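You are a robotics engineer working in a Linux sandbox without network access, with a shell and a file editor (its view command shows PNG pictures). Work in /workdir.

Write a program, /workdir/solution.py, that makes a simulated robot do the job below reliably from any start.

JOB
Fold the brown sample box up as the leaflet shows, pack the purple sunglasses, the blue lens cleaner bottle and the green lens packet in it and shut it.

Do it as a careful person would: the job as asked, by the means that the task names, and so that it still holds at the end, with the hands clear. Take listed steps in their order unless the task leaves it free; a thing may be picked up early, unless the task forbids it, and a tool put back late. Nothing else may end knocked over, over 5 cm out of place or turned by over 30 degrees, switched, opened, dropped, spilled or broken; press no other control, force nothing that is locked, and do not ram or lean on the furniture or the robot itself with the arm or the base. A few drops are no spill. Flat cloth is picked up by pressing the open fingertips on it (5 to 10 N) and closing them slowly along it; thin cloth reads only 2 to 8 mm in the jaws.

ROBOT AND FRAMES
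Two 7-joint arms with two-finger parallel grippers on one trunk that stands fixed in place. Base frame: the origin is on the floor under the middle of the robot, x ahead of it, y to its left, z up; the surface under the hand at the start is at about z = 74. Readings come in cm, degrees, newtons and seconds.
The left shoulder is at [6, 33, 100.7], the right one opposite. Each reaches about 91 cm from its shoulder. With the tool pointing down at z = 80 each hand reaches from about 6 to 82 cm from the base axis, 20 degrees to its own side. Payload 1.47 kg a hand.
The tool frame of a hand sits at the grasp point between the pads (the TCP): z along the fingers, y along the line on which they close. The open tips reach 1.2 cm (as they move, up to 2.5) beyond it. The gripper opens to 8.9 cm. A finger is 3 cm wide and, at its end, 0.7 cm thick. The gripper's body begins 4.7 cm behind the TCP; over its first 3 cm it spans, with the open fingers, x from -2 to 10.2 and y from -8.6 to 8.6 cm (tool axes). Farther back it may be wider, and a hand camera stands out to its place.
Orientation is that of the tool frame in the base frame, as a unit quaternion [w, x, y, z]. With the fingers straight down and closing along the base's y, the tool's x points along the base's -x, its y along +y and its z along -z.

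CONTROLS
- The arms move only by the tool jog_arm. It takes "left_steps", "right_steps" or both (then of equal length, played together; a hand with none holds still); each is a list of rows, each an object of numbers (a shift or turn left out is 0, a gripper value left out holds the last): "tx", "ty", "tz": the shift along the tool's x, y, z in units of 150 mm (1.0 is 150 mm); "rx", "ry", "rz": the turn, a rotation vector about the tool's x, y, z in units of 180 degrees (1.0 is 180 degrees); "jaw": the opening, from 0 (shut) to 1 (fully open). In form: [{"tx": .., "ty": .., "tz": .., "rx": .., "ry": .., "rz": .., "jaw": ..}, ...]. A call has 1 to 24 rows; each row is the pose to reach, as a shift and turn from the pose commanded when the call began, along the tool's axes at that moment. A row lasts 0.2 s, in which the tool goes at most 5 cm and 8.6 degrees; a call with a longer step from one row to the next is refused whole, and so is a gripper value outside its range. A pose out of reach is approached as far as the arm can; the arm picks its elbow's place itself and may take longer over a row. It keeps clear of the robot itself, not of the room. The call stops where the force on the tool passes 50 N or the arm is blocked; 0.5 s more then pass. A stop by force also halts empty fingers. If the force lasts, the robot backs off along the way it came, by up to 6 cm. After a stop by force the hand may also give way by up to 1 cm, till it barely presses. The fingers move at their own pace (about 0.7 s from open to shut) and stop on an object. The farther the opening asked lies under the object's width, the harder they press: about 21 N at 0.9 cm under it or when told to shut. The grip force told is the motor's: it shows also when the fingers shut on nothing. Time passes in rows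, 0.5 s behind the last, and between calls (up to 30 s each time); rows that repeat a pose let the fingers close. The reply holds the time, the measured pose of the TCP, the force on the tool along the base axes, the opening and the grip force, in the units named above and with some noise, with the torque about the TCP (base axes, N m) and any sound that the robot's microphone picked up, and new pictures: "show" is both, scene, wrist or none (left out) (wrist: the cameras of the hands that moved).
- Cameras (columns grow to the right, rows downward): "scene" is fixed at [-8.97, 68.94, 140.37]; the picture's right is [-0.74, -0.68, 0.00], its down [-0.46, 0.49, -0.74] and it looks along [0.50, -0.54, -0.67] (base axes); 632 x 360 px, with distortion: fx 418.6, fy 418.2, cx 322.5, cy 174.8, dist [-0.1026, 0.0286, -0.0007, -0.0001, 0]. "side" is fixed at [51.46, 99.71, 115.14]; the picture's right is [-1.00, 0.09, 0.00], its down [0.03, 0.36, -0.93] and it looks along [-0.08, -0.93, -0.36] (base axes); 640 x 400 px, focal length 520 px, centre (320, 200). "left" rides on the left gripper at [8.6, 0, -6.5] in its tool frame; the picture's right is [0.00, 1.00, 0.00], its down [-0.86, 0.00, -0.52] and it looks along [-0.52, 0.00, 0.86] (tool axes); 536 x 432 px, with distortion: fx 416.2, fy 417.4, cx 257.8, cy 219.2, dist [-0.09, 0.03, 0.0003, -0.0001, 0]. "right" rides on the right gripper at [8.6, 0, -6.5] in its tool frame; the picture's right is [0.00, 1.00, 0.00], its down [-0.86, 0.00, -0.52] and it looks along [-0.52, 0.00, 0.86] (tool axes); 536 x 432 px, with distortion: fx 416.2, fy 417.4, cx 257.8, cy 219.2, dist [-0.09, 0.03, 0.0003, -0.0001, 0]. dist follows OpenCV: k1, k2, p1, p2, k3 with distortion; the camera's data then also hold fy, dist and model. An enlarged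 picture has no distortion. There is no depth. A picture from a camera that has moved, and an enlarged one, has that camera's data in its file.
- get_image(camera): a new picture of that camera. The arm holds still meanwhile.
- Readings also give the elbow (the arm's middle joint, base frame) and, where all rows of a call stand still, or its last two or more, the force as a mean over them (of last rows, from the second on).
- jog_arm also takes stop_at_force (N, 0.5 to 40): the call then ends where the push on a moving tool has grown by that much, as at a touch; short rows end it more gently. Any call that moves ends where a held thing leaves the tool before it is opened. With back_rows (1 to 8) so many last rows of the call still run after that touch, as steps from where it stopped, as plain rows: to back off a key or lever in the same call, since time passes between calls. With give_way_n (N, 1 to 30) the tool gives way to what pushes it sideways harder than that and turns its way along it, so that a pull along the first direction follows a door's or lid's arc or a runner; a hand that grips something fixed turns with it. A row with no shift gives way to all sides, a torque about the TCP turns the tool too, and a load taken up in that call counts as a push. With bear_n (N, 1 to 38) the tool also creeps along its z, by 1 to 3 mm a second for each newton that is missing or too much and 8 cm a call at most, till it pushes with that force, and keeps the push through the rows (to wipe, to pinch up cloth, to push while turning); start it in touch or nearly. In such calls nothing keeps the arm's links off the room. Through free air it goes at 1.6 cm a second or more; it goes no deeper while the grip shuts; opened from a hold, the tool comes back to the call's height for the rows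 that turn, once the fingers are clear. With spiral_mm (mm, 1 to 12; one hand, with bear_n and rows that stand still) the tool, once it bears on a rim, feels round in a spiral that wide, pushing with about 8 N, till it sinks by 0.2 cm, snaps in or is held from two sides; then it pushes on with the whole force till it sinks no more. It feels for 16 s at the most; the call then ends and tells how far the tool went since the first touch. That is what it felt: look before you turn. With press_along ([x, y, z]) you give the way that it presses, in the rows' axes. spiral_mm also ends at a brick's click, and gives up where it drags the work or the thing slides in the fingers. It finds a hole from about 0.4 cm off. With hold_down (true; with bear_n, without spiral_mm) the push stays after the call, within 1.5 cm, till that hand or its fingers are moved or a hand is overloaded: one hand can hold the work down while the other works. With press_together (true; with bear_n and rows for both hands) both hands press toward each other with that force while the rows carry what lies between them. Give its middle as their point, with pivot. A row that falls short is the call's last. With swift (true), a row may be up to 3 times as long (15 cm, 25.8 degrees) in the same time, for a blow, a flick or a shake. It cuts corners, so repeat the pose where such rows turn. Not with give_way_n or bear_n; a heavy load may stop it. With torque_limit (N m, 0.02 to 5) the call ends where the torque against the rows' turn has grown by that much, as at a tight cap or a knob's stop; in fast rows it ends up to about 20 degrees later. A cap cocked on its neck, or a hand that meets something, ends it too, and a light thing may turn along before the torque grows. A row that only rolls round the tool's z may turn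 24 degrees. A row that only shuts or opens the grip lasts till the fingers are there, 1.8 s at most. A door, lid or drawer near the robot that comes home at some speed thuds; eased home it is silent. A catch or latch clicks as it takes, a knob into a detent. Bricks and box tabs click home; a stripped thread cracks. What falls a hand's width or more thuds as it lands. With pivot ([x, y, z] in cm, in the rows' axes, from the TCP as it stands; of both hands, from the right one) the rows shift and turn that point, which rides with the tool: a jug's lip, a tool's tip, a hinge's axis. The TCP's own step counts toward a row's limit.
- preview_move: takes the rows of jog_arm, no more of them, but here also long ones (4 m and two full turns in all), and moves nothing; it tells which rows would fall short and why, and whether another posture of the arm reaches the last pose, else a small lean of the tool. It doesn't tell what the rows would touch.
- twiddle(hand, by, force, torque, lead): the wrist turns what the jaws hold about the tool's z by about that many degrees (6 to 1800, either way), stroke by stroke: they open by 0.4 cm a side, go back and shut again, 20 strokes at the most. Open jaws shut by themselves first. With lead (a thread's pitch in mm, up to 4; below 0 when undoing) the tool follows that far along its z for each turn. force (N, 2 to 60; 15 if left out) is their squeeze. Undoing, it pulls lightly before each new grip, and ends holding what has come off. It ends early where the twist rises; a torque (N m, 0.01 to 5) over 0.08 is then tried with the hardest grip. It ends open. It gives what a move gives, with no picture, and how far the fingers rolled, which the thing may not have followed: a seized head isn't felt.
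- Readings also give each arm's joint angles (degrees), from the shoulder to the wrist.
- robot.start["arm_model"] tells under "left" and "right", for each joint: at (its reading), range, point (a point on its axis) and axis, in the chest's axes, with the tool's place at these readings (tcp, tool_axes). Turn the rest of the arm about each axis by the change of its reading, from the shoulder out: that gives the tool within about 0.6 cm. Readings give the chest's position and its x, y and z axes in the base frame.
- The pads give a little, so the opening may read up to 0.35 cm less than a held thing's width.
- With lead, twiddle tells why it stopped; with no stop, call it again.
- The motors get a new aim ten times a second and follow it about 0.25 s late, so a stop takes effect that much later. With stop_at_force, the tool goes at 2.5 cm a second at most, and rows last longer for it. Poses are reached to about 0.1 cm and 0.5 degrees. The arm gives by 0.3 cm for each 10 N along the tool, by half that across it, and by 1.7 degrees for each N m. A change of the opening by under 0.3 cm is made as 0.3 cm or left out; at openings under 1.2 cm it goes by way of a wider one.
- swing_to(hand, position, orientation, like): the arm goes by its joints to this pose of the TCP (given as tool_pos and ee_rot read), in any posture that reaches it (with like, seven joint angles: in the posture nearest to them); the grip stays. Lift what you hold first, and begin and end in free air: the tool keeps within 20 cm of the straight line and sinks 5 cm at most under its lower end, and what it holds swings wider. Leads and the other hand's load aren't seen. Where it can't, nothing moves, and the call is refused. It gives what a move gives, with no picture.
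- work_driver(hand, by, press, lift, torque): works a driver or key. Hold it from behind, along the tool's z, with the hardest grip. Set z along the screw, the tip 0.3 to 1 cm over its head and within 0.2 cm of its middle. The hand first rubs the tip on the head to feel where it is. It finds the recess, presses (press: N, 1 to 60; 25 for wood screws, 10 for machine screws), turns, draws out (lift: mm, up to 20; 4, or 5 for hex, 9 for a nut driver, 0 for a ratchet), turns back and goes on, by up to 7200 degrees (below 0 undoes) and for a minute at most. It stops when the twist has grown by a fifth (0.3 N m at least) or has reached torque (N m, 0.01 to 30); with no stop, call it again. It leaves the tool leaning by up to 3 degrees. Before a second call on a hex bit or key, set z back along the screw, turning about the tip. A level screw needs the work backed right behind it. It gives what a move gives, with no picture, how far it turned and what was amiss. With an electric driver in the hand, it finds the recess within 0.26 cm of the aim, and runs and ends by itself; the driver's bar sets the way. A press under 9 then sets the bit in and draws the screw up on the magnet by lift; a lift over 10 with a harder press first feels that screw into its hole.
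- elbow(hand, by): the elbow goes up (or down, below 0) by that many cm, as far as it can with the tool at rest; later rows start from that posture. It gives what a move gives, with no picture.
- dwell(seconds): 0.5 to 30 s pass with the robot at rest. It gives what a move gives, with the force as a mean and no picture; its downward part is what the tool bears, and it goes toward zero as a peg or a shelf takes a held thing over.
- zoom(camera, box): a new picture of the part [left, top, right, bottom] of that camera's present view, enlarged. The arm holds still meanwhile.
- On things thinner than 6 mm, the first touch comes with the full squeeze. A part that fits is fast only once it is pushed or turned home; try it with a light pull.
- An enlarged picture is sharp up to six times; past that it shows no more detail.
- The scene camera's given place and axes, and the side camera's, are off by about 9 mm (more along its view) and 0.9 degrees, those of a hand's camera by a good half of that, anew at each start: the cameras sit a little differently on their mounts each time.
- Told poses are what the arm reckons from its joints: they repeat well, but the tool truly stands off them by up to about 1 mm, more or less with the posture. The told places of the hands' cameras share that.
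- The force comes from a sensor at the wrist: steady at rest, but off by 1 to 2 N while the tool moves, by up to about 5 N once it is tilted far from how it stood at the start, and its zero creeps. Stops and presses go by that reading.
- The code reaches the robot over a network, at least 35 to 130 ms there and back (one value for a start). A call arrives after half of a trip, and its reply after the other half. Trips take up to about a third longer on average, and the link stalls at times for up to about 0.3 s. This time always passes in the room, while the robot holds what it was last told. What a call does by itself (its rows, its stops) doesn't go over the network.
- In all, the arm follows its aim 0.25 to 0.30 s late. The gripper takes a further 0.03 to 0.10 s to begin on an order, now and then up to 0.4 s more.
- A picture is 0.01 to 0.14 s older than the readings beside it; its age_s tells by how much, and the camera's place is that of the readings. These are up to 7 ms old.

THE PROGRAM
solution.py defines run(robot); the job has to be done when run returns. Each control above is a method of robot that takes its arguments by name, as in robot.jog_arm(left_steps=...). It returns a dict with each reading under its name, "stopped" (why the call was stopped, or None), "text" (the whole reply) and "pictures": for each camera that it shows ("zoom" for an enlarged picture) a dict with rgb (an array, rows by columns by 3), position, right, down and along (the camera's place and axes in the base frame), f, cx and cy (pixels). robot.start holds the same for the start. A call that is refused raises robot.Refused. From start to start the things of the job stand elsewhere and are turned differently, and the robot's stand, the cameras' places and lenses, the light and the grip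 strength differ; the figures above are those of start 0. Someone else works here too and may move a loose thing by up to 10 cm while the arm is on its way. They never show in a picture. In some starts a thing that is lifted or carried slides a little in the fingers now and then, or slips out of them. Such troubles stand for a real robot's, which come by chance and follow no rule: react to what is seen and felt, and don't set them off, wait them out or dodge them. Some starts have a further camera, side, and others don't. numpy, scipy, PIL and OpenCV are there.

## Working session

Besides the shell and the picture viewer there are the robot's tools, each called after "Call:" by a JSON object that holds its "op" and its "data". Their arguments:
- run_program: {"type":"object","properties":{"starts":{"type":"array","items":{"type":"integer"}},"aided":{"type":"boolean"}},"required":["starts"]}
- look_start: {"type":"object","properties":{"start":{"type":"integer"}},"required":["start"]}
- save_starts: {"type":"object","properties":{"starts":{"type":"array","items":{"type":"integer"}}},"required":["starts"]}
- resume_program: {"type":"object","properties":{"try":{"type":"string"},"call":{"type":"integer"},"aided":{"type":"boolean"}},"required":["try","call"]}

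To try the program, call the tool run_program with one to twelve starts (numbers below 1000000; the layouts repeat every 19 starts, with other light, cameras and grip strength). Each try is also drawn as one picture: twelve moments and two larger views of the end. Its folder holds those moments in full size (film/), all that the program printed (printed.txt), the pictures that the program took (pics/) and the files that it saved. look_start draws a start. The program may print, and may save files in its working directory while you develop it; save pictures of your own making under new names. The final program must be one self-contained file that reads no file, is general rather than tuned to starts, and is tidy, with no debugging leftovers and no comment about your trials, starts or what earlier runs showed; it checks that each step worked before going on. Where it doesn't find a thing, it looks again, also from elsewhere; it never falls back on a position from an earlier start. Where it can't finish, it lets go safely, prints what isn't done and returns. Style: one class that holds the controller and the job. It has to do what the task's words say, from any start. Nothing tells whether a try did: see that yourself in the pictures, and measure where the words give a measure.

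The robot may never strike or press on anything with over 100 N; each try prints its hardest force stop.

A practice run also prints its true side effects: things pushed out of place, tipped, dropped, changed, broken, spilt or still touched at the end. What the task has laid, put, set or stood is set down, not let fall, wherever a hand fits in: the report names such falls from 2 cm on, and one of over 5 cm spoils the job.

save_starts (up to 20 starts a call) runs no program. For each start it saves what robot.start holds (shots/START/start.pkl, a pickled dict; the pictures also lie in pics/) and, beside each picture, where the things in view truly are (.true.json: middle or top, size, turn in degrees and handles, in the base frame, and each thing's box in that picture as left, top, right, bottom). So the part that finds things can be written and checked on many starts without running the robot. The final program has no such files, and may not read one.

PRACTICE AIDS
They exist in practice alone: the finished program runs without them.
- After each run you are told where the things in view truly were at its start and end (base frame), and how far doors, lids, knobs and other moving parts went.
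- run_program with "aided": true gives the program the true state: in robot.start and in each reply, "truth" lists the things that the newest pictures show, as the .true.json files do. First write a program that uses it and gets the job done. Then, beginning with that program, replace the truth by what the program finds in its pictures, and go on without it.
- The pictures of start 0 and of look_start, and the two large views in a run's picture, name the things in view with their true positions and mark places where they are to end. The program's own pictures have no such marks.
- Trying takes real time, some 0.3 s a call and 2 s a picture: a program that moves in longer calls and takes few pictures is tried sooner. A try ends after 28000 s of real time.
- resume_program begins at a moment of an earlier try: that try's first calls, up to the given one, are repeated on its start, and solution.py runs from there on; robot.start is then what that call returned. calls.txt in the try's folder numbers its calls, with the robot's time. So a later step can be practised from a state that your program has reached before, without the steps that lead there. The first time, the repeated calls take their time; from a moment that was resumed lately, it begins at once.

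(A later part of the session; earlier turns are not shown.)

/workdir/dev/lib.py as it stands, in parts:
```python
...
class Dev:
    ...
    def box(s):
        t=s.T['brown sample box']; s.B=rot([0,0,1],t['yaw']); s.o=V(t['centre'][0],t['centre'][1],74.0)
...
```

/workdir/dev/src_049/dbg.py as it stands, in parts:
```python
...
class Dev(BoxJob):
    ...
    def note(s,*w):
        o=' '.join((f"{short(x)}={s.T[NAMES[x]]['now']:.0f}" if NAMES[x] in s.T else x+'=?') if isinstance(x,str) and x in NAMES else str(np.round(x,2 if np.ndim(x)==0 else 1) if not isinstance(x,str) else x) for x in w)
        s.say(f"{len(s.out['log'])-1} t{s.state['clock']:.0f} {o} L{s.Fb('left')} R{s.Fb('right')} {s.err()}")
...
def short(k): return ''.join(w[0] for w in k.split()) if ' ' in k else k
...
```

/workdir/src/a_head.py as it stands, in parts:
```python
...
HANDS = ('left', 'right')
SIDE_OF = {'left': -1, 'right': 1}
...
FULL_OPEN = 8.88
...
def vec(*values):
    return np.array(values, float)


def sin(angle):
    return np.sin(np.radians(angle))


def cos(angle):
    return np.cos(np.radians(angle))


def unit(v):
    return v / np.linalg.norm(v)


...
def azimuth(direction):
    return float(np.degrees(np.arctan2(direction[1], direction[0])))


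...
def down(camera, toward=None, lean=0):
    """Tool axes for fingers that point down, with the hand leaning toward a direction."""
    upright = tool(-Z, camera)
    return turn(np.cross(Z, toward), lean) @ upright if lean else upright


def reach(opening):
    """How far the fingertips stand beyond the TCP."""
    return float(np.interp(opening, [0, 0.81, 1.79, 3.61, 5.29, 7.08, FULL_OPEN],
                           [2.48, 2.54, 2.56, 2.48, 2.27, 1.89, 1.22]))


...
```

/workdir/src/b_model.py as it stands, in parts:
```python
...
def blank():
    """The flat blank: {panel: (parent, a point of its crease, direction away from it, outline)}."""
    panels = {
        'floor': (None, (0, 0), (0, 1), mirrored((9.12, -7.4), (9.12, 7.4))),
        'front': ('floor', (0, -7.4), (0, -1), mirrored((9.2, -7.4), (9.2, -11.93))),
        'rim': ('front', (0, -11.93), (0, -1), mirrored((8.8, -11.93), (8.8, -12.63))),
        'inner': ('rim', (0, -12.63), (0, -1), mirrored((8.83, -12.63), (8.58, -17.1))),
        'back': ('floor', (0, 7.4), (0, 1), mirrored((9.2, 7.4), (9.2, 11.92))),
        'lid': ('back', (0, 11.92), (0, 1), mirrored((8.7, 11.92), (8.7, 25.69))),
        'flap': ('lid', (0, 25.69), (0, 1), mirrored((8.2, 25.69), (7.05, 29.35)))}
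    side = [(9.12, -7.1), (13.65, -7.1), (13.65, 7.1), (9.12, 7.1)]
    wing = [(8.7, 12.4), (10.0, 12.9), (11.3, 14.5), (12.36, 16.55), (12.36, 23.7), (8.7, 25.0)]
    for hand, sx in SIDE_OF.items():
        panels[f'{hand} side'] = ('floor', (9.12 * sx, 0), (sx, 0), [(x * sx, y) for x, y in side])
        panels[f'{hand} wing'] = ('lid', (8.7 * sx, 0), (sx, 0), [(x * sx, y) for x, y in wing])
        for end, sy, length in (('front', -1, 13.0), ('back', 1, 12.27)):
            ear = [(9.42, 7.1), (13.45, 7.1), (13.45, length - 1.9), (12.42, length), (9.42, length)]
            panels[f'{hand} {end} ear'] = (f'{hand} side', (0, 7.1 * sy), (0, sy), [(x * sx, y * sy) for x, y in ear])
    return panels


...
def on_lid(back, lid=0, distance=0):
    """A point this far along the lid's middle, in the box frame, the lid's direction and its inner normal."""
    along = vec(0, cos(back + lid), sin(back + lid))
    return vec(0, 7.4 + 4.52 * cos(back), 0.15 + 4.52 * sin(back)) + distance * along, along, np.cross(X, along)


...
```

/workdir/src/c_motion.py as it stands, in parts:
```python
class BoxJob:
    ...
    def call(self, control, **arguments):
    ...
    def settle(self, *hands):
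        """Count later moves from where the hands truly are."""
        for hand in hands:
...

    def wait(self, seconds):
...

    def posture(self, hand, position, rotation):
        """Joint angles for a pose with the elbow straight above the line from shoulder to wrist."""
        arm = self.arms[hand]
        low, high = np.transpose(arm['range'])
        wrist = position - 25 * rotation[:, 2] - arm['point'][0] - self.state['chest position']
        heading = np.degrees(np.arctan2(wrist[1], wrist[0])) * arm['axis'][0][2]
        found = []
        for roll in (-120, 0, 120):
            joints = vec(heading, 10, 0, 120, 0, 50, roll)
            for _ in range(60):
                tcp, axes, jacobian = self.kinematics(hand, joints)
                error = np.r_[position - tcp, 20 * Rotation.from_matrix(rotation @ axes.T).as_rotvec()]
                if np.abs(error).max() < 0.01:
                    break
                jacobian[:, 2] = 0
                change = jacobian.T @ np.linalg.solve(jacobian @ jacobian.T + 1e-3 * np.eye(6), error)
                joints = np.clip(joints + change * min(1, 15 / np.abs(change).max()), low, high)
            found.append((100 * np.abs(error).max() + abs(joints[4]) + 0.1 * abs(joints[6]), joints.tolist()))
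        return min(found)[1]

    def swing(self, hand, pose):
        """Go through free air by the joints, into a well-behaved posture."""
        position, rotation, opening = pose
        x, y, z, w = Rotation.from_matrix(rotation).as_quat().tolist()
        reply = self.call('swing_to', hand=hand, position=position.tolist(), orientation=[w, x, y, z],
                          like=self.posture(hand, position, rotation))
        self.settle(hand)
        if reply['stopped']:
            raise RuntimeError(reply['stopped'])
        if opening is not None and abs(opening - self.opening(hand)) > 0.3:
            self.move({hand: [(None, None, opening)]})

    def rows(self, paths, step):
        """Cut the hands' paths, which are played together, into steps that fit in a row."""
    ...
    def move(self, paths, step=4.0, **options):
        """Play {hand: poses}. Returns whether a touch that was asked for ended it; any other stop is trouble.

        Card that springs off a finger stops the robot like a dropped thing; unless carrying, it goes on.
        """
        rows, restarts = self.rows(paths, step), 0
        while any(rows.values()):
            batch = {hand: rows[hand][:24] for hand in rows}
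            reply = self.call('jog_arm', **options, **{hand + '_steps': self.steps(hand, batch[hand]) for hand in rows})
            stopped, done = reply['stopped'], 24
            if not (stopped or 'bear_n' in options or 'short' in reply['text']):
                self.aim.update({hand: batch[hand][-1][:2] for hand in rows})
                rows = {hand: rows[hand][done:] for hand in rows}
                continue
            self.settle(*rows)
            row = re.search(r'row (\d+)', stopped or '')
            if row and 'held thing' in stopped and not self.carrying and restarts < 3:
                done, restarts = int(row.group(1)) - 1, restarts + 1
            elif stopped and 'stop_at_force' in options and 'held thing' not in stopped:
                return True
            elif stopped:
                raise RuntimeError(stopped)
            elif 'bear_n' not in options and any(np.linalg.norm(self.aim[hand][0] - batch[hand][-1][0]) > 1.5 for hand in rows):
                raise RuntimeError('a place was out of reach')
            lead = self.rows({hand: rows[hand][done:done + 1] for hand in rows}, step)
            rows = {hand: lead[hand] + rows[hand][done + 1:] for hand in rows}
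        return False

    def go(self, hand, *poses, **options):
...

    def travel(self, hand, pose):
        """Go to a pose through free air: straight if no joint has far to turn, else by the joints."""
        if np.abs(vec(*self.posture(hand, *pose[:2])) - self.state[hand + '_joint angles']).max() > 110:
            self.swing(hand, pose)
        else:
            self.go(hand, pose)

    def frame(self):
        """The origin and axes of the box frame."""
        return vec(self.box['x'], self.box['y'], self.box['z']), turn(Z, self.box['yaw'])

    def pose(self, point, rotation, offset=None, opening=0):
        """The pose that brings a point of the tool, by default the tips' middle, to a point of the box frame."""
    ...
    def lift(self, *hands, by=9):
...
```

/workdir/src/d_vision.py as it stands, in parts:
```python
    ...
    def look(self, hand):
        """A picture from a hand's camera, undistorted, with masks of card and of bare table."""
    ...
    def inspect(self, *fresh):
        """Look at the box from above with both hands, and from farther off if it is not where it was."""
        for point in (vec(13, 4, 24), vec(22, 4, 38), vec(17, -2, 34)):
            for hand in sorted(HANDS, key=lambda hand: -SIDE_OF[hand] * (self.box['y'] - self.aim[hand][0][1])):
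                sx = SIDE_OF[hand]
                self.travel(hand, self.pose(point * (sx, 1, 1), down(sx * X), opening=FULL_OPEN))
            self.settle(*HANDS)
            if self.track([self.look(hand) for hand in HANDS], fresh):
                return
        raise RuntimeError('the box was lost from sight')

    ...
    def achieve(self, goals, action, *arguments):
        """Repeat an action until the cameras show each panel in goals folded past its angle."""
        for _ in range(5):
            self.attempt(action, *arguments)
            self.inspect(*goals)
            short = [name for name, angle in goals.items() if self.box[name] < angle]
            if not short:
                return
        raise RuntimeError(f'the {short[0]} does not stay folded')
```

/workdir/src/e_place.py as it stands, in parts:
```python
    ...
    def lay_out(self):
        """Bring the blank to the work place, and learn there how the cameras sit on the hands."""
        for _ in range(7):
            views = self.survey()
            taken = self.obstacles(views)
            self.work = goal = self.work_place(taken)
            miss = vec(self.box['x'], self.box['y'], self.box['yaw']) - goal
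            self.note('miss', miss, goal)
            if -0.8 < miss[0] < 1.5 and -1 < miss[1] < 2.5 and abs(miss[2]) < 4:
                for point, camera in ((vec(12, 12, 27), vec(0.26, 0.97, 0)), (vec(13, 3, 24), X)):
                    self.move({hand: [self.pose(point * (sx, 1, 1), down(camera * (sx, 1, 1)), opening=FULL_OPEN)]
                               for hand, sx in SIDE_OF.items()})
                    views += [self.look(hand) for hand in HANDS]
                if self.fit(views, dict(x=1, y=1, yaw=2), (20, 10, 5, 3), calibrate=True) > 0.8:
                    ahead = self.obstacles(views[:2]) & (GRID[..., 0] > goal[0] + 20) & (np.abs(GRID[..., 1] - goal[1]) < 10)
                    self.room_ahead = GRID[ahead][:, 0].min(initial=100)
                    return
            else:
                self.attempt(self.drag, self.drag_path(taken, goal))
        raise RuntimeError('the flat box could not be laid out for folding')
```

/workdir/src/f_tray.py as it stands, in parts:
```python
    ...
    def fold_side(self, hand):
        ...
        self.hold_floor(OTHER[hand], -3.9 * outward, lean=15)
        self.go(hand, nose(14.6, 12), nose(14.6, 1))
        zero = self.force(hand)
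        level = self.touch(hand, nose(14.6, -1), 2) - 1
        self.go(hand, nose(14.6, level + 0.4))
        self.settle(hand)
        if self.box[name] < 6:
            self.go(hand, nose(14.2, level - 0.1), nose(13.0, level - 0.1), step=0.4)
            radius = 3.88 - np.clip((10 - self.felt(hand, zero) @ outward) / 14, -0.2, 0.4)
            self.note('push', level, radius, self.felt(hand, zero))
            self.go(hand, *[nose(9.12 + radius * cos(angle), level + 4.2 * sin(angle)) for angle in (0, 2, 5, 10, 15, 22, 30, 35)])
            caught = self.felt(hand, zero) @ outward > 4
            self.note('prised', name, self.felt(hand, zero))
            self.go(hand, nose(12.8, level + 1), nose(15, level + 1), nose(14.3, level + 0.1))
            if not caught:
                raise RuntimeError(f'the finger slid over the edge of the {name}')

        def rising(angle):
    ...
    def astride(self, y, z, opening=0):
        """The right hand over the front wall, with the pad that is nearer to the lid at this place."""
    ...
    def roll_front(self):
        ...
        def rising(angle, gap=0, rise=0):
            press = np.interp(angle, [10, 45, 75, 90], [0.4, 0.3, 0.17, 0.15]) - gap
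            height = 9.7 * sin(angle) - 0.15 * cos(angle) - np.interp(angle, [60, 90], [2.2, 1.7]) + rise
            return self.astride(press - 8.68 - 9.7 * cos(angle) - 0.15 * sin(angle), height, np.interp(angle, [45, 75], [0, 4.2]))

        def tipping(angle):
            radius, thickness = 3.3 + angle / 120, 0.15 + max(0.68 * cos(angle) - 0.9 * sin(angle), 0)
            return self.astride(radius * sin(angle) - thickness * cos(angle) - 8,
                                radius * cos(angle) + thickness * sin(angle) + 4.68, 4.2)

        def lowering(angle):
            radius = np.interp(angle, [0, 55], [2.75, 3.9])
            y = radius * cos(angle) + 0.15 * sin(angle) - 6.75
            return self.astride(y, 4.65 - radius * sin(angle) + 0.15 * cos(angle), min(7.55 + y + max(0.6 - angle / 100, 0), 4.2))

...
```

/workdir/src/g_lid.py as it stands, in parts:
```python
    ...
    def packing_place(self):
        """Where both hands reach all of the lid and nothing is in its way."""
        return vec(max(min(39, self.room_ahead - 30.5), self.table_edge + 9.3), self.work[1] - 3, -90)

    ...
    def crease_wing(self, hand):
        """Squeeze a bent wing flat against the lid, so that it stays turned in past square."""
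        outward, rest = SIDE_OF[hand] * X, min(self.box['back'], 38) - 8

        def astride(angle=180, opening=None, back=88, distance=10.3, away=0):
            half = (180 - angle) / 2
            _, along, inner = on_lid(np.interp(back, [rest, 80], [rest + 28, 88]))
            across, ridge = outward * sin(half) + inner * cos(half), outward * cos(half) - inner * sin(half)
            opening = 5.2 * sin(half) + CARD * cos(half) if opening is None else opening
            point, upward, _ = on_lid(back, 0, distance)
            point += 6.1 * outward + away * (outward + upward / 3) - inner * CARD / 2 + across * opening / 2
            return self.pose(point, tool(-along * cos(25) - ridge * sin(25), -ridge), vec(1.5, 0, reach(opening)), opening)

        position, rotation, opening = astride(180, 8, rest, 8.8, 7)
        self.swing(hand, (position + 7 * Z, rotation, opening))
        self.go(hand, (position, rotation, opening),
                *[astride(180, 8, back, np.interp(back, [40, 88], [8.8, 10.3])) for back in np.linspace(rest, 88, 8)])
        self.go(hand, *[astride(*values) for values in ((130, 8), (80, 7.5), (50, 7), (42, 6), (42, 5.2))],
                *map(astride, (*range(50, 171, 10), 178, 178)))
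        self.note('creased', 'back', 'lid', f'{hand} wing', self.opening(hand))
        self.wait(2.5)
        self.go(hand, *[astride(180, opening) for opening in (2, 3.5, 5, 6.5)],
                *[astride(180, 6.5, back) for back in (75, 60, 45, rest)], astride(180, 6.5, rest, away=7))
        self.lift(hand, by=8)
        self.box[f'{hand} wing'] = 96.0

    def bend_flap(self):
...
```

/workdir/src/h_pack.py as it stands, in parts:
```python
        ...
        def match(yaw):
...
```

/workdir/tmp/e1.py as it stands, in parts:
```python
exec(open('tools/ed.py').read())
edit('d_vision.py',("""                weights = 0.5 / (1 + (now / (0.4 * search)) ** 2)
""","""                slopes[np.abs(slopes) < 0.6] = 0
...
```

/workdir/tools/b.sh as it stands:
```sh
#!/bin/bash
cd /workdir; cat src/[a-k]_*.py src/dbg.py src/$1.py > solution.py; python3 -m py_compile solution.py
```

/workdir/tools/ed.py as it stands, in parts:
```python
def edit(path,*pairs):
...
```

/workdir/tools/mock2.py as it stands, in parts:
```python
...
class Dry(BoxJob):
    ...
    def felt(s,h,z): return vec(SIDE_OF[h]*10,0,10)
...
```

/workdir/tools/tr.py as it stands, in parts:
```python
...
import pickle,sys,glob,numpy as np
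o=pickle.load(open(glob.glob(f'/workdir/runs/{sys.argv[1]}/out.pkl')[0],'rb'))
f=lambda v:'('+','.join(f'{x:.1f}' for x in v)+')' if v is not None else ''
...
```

View /workdir/tmp/v.png

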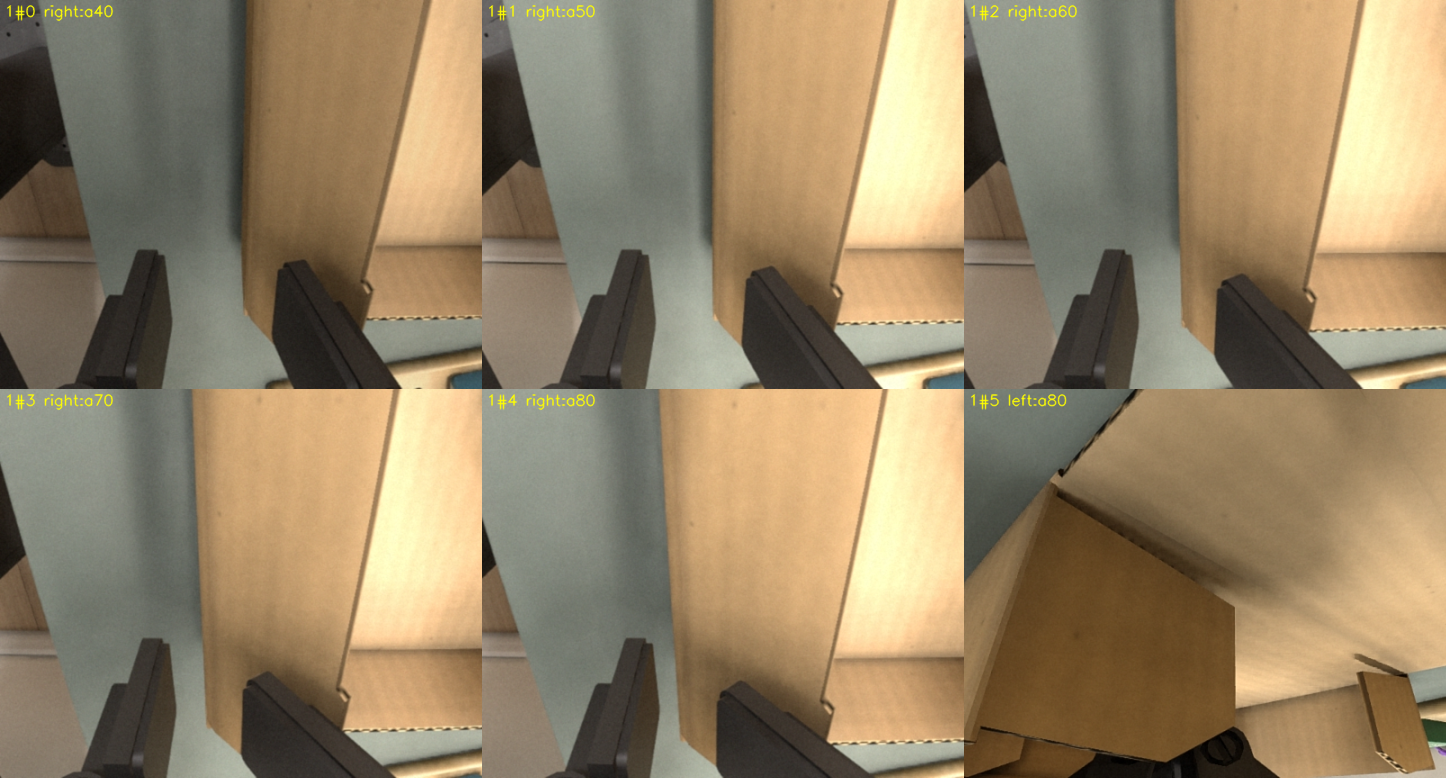

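```bash
cd /workdir; ls runs/044_start0 dev | head -60; grep -rl "def tipping" dev runs/044_start0 tmp 2>/dev/null
```

```text
dev:
close.py
e1.py
e10.py
e11.py
e12.py
e13.py
e14.py
e15.py
e16.py
e2.py
e3.py
e4.py
e5.py
e6.py
e7.py
e8.py
e9.py
lib.py
lid.py
model.py
prim.py
src_049

runs/044_start0:
calls.txt
film
film.png
log.txt
out.pkl
pics
printed.txt
solution.py
dev/src_049/f_tray.py
runs/044_start0/solution.py
```

```bash
cd /workdir && cat tools/ed.py tools/mock2.py; python3 tools/pics.py '051_start1' 2 1.0 '' '44,48'
```

```text
def edit(path,*pairs):
    s=open('/workdir/src/'+path).read()
    for a,b in pairs:
        if isinstance(a,tuple):
            i=s.index(a[0]); j=s.index(a[1],i) if a[1] else len(s); s=s[:i]+b+s[j:]
        else:
            assert s.count(a)==1,(path,a,s.count(a)); s=s.replace(a,b)
    open('/workdir/src/'+path,'w').write(s)
"""kinematic dry run of stages: mock2.py 'x,y[;x,y]' stage... """
import sys,pickle,glob,os
sys.path.insert(0,'/workdir/dev')
import lib
from lib import Arm,capsules,gap,spheres,quat
from model import cloud
exec(''.join(open(f).read() for f in sorted(glob.glob('/workdir/src/[a-k]_*.py'))))
np.set_printoptions(precision=1,suppress=True,linewidth=170)
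ST=pickle.load(open('/workdir/shots/7/start.pkl','rb'))
def where():
    f=sys._getframe(); o=[]
    while f:
        if f.f_code.co_filename=='<string>' and f.f_code.co_name not in('call','move','go','swing','<module>'): o.append(f'{f.f_code.co_name}:{f.f_lineno}')
        f=f.f_back
    return '<'.join(o[:2])
class Mock:
    class Refused(Exception): pass
    def __init__(s):
        s.arm={h:Arm(ST['arm_model'][h]) for h in HANDS}; s.P={'left':(vec(45,52,116),down(Y)),'right':(vec(45,-25,116),down(-Y))}
        s.q={h:s.arm[h].planar(*s.P[h])[0] for h in HANDS}; s.w={h:8.88 for h in HANDS}; s.t=0; s.n=0; s.msg={}
        s.start={**s.reply(),'arm_model':ST['arm_model']}
    def warn(s,kind,v,txt):
        k=(where(),kind)
        if k not in s.msg or v<s.msg[k][0]: s.msg[k]=(v,txt)
    def reply(s,stopped=None):
        r={'clock':s.t,'stopped':stopped,'text':'','chest position':[0,0,100.7]}; s.n+=1
        for h in s.arm: r.update({h+'_tool_pos':list(s.P[h][0]),h+'_ee_rot':quat(s.P[h][1]),h+'_contact_force':[0,0,0],h+'_width':s.w[h],h+'_grasp_force':0,h+'_joint angles':list(s.q[h])})
        return r
    def check(s):
        C={h:capsules(s.arm[h],s.q[h],s.w[h]) for h in HANDS}
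        g=gap(C['left'],C['right'])
        if g[0]<(3.5 if "sh" in g else 2): s.warn('gap',g[0],g)
        for h in HANDS:
            sh=s.arm[OTHER[h]].pt[0]; g=gap(C[h],[('ped',vec(sh[0],sh[1],70),vec(sh[0],sh[1],102),8.0)])
            if g[0]<3: s.warn('ped',g[0],(h,g))
            a,r,n=spheres(C[h]); v=a[:,1]-r+np.where((n=='sh')|(n=='up1'),9,0)
            if v.min()<-45.3: s.warn('wall',v.min(),(round(v.min(),1),n[v.argmin()]))
            v=getattr(s,'far',99)+0.4*(a[:,2]-74)-a[:,0]-r*1.08+np.maximum(a[:,2]-r-97,0)*9
            if v.min()<2: s.warn('leaflet',v.min(),(h,round(v.min(),1),n[v.argmin()]))
            v=a[:,2]-r+np.where(n=='f',9,0)
            if v.min()<75: s.warn('table',v.min(),(h,round(v.min()-74,1),n[v.argmin()]))
            m=np.minimum(s.q[h]-s.arm[h].rng[:,0],s.arm[h].rng[:,1]-s.q[h])
            if m.min()<4: s.warn('limit',m.min(),(h,s.q[h].round()))
    def jog_arm(s,left_steps=None,right_steps=None,**k):
        S={h:r for h,r in (('left',left_steps),('right',right_steps)) if r}; P0=dict(s.P); n=len(next(iter(S.values()))); assert n<=24
        if k.get("stop_at_force",10)<10: n=max(1,n//2)
        for i in range(n):
            for h in S:
                r=S[h][i]; p=P0[h][0]+P0[h][1]@vec(*[r.get(a,0) for a in ('tx','ty','tz')])*15; R=P0[h][1]@Rotation.from_rotvec(vec(*[r.get(a,0) for a in ('rx','ry','rz')])*np.pi).as_matrix()
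                assert np.linalg.norm(p-s.P[h][0])<5.01
                s.P[h]=(p,R); s.q[h],e=s.arm[h].ik(p,R,s.q[h])
                if e>0.1: s.warn('short',-e,(h,s.q[h].round(0),round(e,1)))
                if 'jaw' in r: s.w[h]=r['jaw']*8.88
            s.t+=0.2; s.check()
        s.t+=0.6; return s.reply("touch" if k.get("stop_at_force",10)<10 else None)
    def swing_to(s,hand,position,orientation,like=None):
        s.P[hand]=(vec(*position),lib.unquat(orientation)); q0=s.q[hand]; q,e=s.arm[hand].ik(*s.P[hand],like); s.t+=4
        if e>0.1: s.warn('swing short',-e,(hand,q.round(0),round(e,1)))
        for t in np.linspace(0,1,15): s.q[hand]=q0+(q-q0)*t; s.check()
        return s.reply()
    def dwell(s,seconds): s.t+=seconds; return s.reply()
class Dry(BoxJob):
    def look(s,h): return None
    def fit(s,*a,**k): return 1
    def track(s,*a,**k): return True
    def covered(s,*a): return 1
    def close_front(s):
        try: super().close_front()
        except RuntimeError: pass
    def attempt(s,a,*k): a(*k); return True
    def felt(s,h,z): return vec(SIDE_OF[h]*10,0,10)
if os.path.exists('/workdir/tools/stubs.py'): exec(open('/workdir/tools/stubs.py').read())
if __name__=='__main__':
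    for xy in sys.argv[1].split(';'):
        m=Mock(); d=Dry(m); x,y=map(float,xy.split(',')); d.box.update(x=x,y=y); d.table_edge=x-16.6; d.work=vec(x,y,-90); d.room_ahead=67 if (x,y)==(36,15) else 99; m.far=d.room_ahead
        for st in sys.argv[2:]: exec(st if '(' in st else f'd.{st}()')
        print('==',xy,m.n,'calls',round(m.t),'s')
        for k,v in m.msg.items(): print('  ',*k,v[1])
4
```

View /workdir/tmp/v.png

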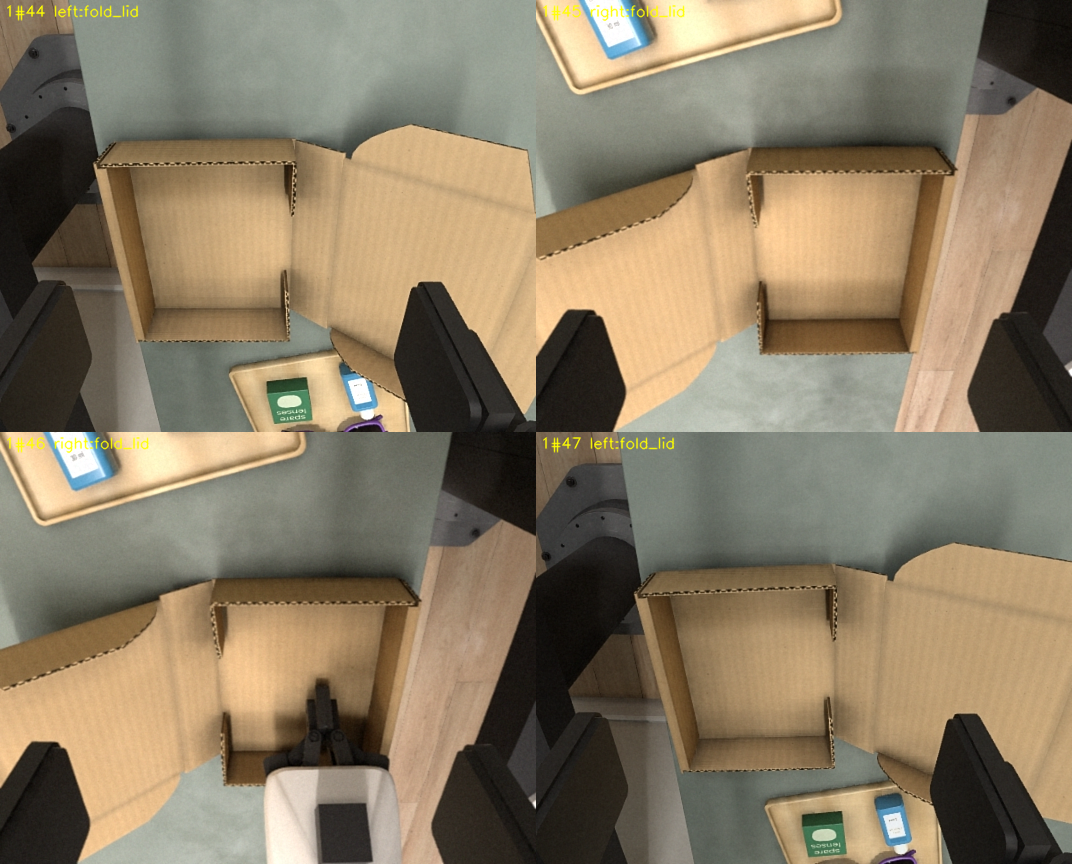

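```bash
cd /workdir && sed -n '/def roll_front/,/def close_front/p' runs/044_start0/solution.py
```

```text
    def roll_front(self):
        """Stand the front wall up and roll its inner half over the ears, till its tabs meet the floor."""
        def rising(angle, gap=0, rise=0):
            press = np.interp(angle, [10, 45, 75, 90], [0.4, 0.3, 0.17, 0.78]) - gap
            return self.astride(press - 8.68 - 9.7 * cos(angle) - 0.15 * sin(angle),
                                9.7 * sin(angle) - 0.15 * cos(angle) - np.interp(angle, [60, 90], [2, 0.7]) + rise)

        def tipping(angle):
            return self.astride(4.5 * sin(angle) - 8 - 0.15 * cos(angle), 4.68 + 4.5 * cos(angle) + 0.15 * sin(angle))

        def lowering(angle):
            radius = np.interp(angle, [10, 55], [3.3, 3.9])
            y = radius * cos(angle) + 0.15 * sin(angle) - 6.75
            return self.astride(y, 4.65 - radius * sin(angle) + 0.15 * cos(angle), 7.55 + y + max(0.6 - angle / 100, 0))

        names = ('front', 'rim', 'inner', 'right side', 'left front ear', 'right front ear')
        first = self.box['front'] - 4
        self.travel('right', rising(first, 2, 10))
        self.go('right', rising(first, 2), *map(rising, np.linspace(first, 75, 6)), *map(rising, (80, 85, 90)))
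        self.note('risen', *names)
        self.go('right', *map(tipping, (8, 15, 22, 30, 40, 50, 60, 70, 78)),
                *[self.astride(-3.55, 5.75, opening) for opening in (1.2, 2.4, 3.6, 4.8, 4.8)])
        self.note('tipped', *names)
        self.go('right', *map(lowering, (0, 10, 20, 30, 40, 50, 58, 64, 64)))
        self.note('low', *names)

    def close_front(self):
```

```bash
cd /workdir && cat > tmp/e2.py <<'EOF'
exec(open('tools/ed.py').read())
edit('c_motion.py',
("""        reply = self.call('swing_to', hand=hand, position=position.tolist(), orientation=[w, x, y, z],
                          like=self.posture(hand, position, rotation))
        self.settle(hand)
""","""        try:
            reply = self.call('swing_to', hand=hand, position=position.tolist(), orientation=[w, x, y, z],
                              like=self.posture(hand, position, rotation))
        except RuntimeError:
            self.note('swing refused')
            self.go(hand, (vec(*position[:2], max(position[2], self.aim[hand][0][2])), rotation, None), pose)
            return
        self.settle(hand)
"""),
('''"""Go through free air by the joints, into a well-behaved posture."""''','''"""Go through free air by the joints, into a well-behaved posture; over and down if that is refused."""'''),
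(("""            stopped, done = reply['stopped'], 24
""","""            lead = self.rows("""),"""            stopped, short = reply['stopped'] or '', re.search(r'out of reach.*?row (\\d+)', reply['text'])
            if not (stopped or short or 'bear_n' in options):
                self.aim.update({hand: batch[hand][-1][:2] for hand in rows})
                rows = {hand: rows[hand][24:] for hand in rows}
                continue
            self.settle(*rows)
            sprung, done, restarts = re.search(r'row (\\d+).*held thing', stopped), 24, restarts + 1
            if sprung and not self.carrying and restarts < 6:
                done = int(sprung.group(1)) - 1
            elif stopped and 'stop_at_force' in options and not sprung:
                return True
            elif stopped:
                raise RuntimeError(stopped)
            elif short:
                done = int(short.group(1))
                if restarts > 6 or any(np.linalg.norm(self.aim[hand][0] - batch[hand][done - 1][0]) > 3 for hand in rows):
                    raise RuntimeError('a place was out of reach')
"""),
(('''    def travel(self, hand, pose):''','''    def frame(self):'''),'''    def travel(self, hand, pose):
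        """Go to a pose, or as near as is in easy reach: straight if no joint has far to turn, else by the joints."""
        position, rotation, opening = pose
        span = self.span(hand, position, rotation)
        position = position - unit(span) * max(np.linalg.norm(span) - 68, 0)
        if np.abs(vec(*self.posture(hand, position, rotation)) - self.state[hand + '_joint angles']).max() > 110:
            self.swing(hand, (position, rotation, opening))
        else:
            self.go(hand, (position, rotation, opening))

'''),
('''    def posture(self, hand, position, rotation):''','''    def span(self, hand, position, rotation):
        """The line from the shoulder to the wrist when the tool has this pose."""
        return position - 25 * rotation[:, 2] - self.arms[hand]['point'][0] - self.state['chest position']

    def posture(self, hand, position, rotation):'''),
("""        wrist = position - 25 * rotation[:, 2] - arm['point'][0] - self.state['chest position']
        heading = np.degrees(np.arctan2(wrist[1], wrist[0])) * arm['axis'][0][2]
""","""        heading = azimuth(self.span(hand, position, rotation)) * arm['axis'][0][2]
"""))
edit('d_vision.py',
("""        for point in (vec(13, 4, 24), vec(22, 4, 38), vec(17, -2, 34)):
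""","""        middle = 10 if self.locked and self.box['lid'] < 45 else 3
        for point in (vec(13, middle, 24.5), vec(22, middle, 38), vec(17, middle - 7, 34)):
"""),
("""            self.inspect(*goals)
""","""            self.inspect(*[name for name in goals if name not in self.locked])
"""))
edit('e_place.py',
("""                    self.move({hand: [self.pose(point * (sx, 1, 1), down(camera * (sx, 1, 1)), opening=FULL_OPEN)]
                               for hand, sx in SIDE_OF.items()})
                    views += [self.look(hand) for hand in HANDS]
""","""                    for hand, sx in SIDE_OF.items():
                        self.travel(hand, self.pose(point * (sx, 1, 1), down(camera * (sx, 1, 1)), opening=FULL_OPEN))
                    views += [self.look(hand) for hand in HANDS]
"""))
edit('f_tray.py',
("""            radius = 3.88 - np.clip((10 - self.felt(hand, zero) @ outward) / 14, -0.2, 0.4)
""","""            radius = 3.88 - np.clip((12.5 - self.felt(hand, zero) @ (outward - 0.5 * Z)) / 14, -0.1, 0.5)
"""),
("""            return self.astride(press - 8.68 - 9.7 * cos(angle) - 0.15 * sin(angle), height, np.interp(angle, [45, 75], [0, 4.2]))
""","""            return self.astride(press - 8.68 - 9.7 * cos(angle) - 0.15 * sin(angle), height)
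"""),
("""            return self.astride(radius * sin(angle) - thickness * cos(angle) - 8,
                                radius * cos(angle) + thickness * sin(angle) + 4.68, 4.2)
""","""            return self.astride(radius * sin(angle) - thickness * cos(angle) - 8, radius * cos(angle) + thickness * sin(angle) + 4.68)
"""),
("""        self.note('tipped', *names)
""","""        self.note('tipped', *names)
        self.go('right', *[self.astride(-4.1 - opening / 15, 5.45, opening) for opening in (0, 0.7, 1.4, 2.1, 2.8, 3.5, 4.2, 4.2)])
        self.note('opened', *names)
"""),
("""            radius = np.interp(angle, [0, 55], [2.75, 3.9])""","""            radius = np.interp(angle, [0, 55], [2.7, 3.9])"""))
edit('g_lid.py',
("""        def astride(angle=180, opening=None, back=88, distance=10.3, away=0):""","""        def astride(angle=180, opening=None, back=88, away=0):"""),
("""            point, upward, _ = on_lid(back, 0, distance)
""","""            point, upward, _ = on_lid(back, 0, np.interp(back, [40, 88], [8.8, 10.3]))
"""),
("astride(180, 8, rest, 8.8, 7)","astride(180, 8, rest, 7)"),
("""        self.go(hand, (position, rotation, opening),
                *[astride(180, 8, back, np.interp(back, [40, 88], [8.8, 10.3])) for back in np.linspace(rest, 88, 8)])
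""","""        self.go(hand, (position, rotation, opening), *[astride(180, 8, back) for back in np.linspace(rest, 88, 8)])
"""),
("""        self.wait(2.5)
""","""        self.wait(2.5)
        if 0.48 < self.opening(hand) < 0.85:
            self.box[f'{hand} wing'] = 98.0
            self.locked.add(f'{hand} wing')
"""),
("""for back in (75, 60, 45, rest)], astride(180, 6.5, rest, away=7))""","""for back in (75, 60, 45, rest + 3)], astride(180, 6.5, rest + 3, 7))"""),
("""        self.lift(hand, by=8)
        self.box[f'{hand} wing'] = 96.0
""","""        self.lift(hand, by=8)
"""),
("max(min(39, self.room_ahead - 30.5), self.table_edge + 9.3)","max(min(38, self.room_ahead - 30.5), self.table_edge + 9.3)"))
EOF
python3 tmp/e2.py; sed -n '/def move/,/def go/p' src/c_motion.py; cat tools/stubs.py 2>/dev/null; python3 tools/mock2.py '39,20;39,13;38,20;38,13;36.5,20;36.5,12' "d.box.update(back=40)" "d.fold_wing('right')" "d.fold_wing('left')" bend_flap tuck_lid
```

```text
    def move(self, paths, step=4.0, **options):
        """Play {hand: poses}. Returns whether a touch that was asked for ended it; any other stop is trouble.

        Card that springs off a finger stops the robot like a dropped thing; unless carrying, it goes on.
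        """
        rows, restarts = self.rows(paths, step), 0
        while any(rows.values()):
            batch = {hand: rows[hand][:24] for hand in rows}
            reply = self.call('jog_arm', **options, **{hand + '_steps': self.steps(hand, batch[hand]) for hand in rows})
            stopped, short = reply['stopped'] or '', re.search(r'out of reach.*?row (\d+)', reply['text'])
            if not (stopped or short or 'bear_n' in options):
                self.aim.update({hand: batch[hand][-1][:2] for hand in rows})
                rows = {hand: rows[hand][24:] for hand in rows}
                continue
            self.settle(*rows)
            sprung, done, restarts = re.search(r'row (\d+).*held thing', stopped), 24, restarts + 1
            if sprung and not self.carrying and restarts < 6:
                done = int(sprung.group(1)) - 1
            elif stopped and 'stop_at_force' in options and not sprung:
                return True
            elif stopped:
                raise RuntimeError(stopped)
            elif short:
                done = int(short.group(1))
                if restarts > 6 or any(np.linalg.norm(self.aim[hand][0] - batch[hand][done - 1][0]) > 3 for hand in rows):
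                    raise RuntimeError('a place was out of reach')
            lead = self.rows({hand: rows[hand][done:done + 1] for hand in rows}, step)
            rows = {hand: lead[hand] + rows[hand][done + 1:] for hand in rows}
        return False

    def go(self, hand, *poses, **options):
== 39,20 73 calls 156 s
   travel:388<pin:781 gap (1.2, 'f', 'f')
   ease:379<pin:783 gap (1.3, 'f', 'bb')
   pin:787<hold_floor:792 gap (1.6, 'f', 'bb')
== 39,13 73 calls 156 s
   travel:388<pin:781 gap (1.2, 'f', 'f')
   ease:379<pin:783 gap (1.4, 'f', 'bb')
   pin:787<hold_floor:792 gap (1.7, 'f', 'bb')
== 38,20 73 calls 156 s
   travel:388<pin:781 gap (1.2, 'f', 'f')
   ease:379<pin:783 gap (1.3, 'f', 'bb')
   pin:787<hold_floor:792 gap (1.6, 'f', 'bb')
== 38,13 73 calls 156 s
   travel:388<pin:781 gap (1.2, 'f', 'f')
   ease:379<pin:783 gap (1.4, 'f', 'bb')
   pin:787<hold_floor:792 gap (1.7, 'f', 'bb')
== 36.5,20 73 calls 156 s
   travel:388<pin:781 gap (1.2, 'f', 'f')
   ease:379<pin:783 gap (1.3, 'f', 'bb')
   pin:787<hold_floor:792 gap (1.7, 'f', 'bb')
== 36.5,12 73 calls 156 s
   travel:388<pin:781 gap (1.2, 'f', 'f')
   ease:379<pin:783 gap (1.4, 'f', 'bb')
   pin:787<hold_floor:792 gap (1.7, 'f', 'bb')
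```

```bash
cd /workdir && cat > tools/sum.py <<'EOF'
"""sum.py RUNGLOB [extra regex]: anomalies in the logs"""
import sys,glob,re
for run in sorted(glob.glob(f'/workdir/runs/{sys.argv[1]}'),key=lambda s:int(s.split('start')[-1])):
    L=open(run+'/log.txt').read().split('\n'); print('==',run.split('/')[-1],' '.join(l.split()[-1] for l in L if l.startswith('CHECK')),'drags',sum('dragged' in l for l in L),'pinches',sum(' shut front' in l for l in L),'grips',sum('gripped' in l for l in L),'tucks',sum(' guided' in l for l in L))
    stage=0
    for l in L:
        bad='TROUBLE' in l or 'refused' in l or 'Error' in l or ('!!' in l and 'click' not in l)
        if l.startswith('CHECK'): stage+=1
        m=re.match(r'  fit#\d+ ([\d.]+) e\(([-\d.]+),([-\d.]+),([-\d.]+)\)',l)
        if m and stage:
            q,x,y,a=map(float,m.groups()); bad|=q<0.85 or max(abs(x),abs(y))>0.4 or abs(a)>1.6 or any(abs(int(u)-int(v))>8 and int(v)>-99 for u,v in re.findall(r'=(-?\d+)/(-?\d+)',l))
        m=re.search(r'err\(([-\d.]+),([-\d.]+),([-\d.]+)\)',l)
        if m: x,y,a=map(float,m.groups()); bad|=max(abs(x),abs(y))>0.45 or abs(a)>5
        if bad or (len(sys.argv)>2 and re.search(sys.argv[2],l)): print(re.sub('; the commanded pose.*?one|approached as far as the arm can: ','',l)[:170])
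EOF
tools/b.sh t3
```

```text
(no output)
```

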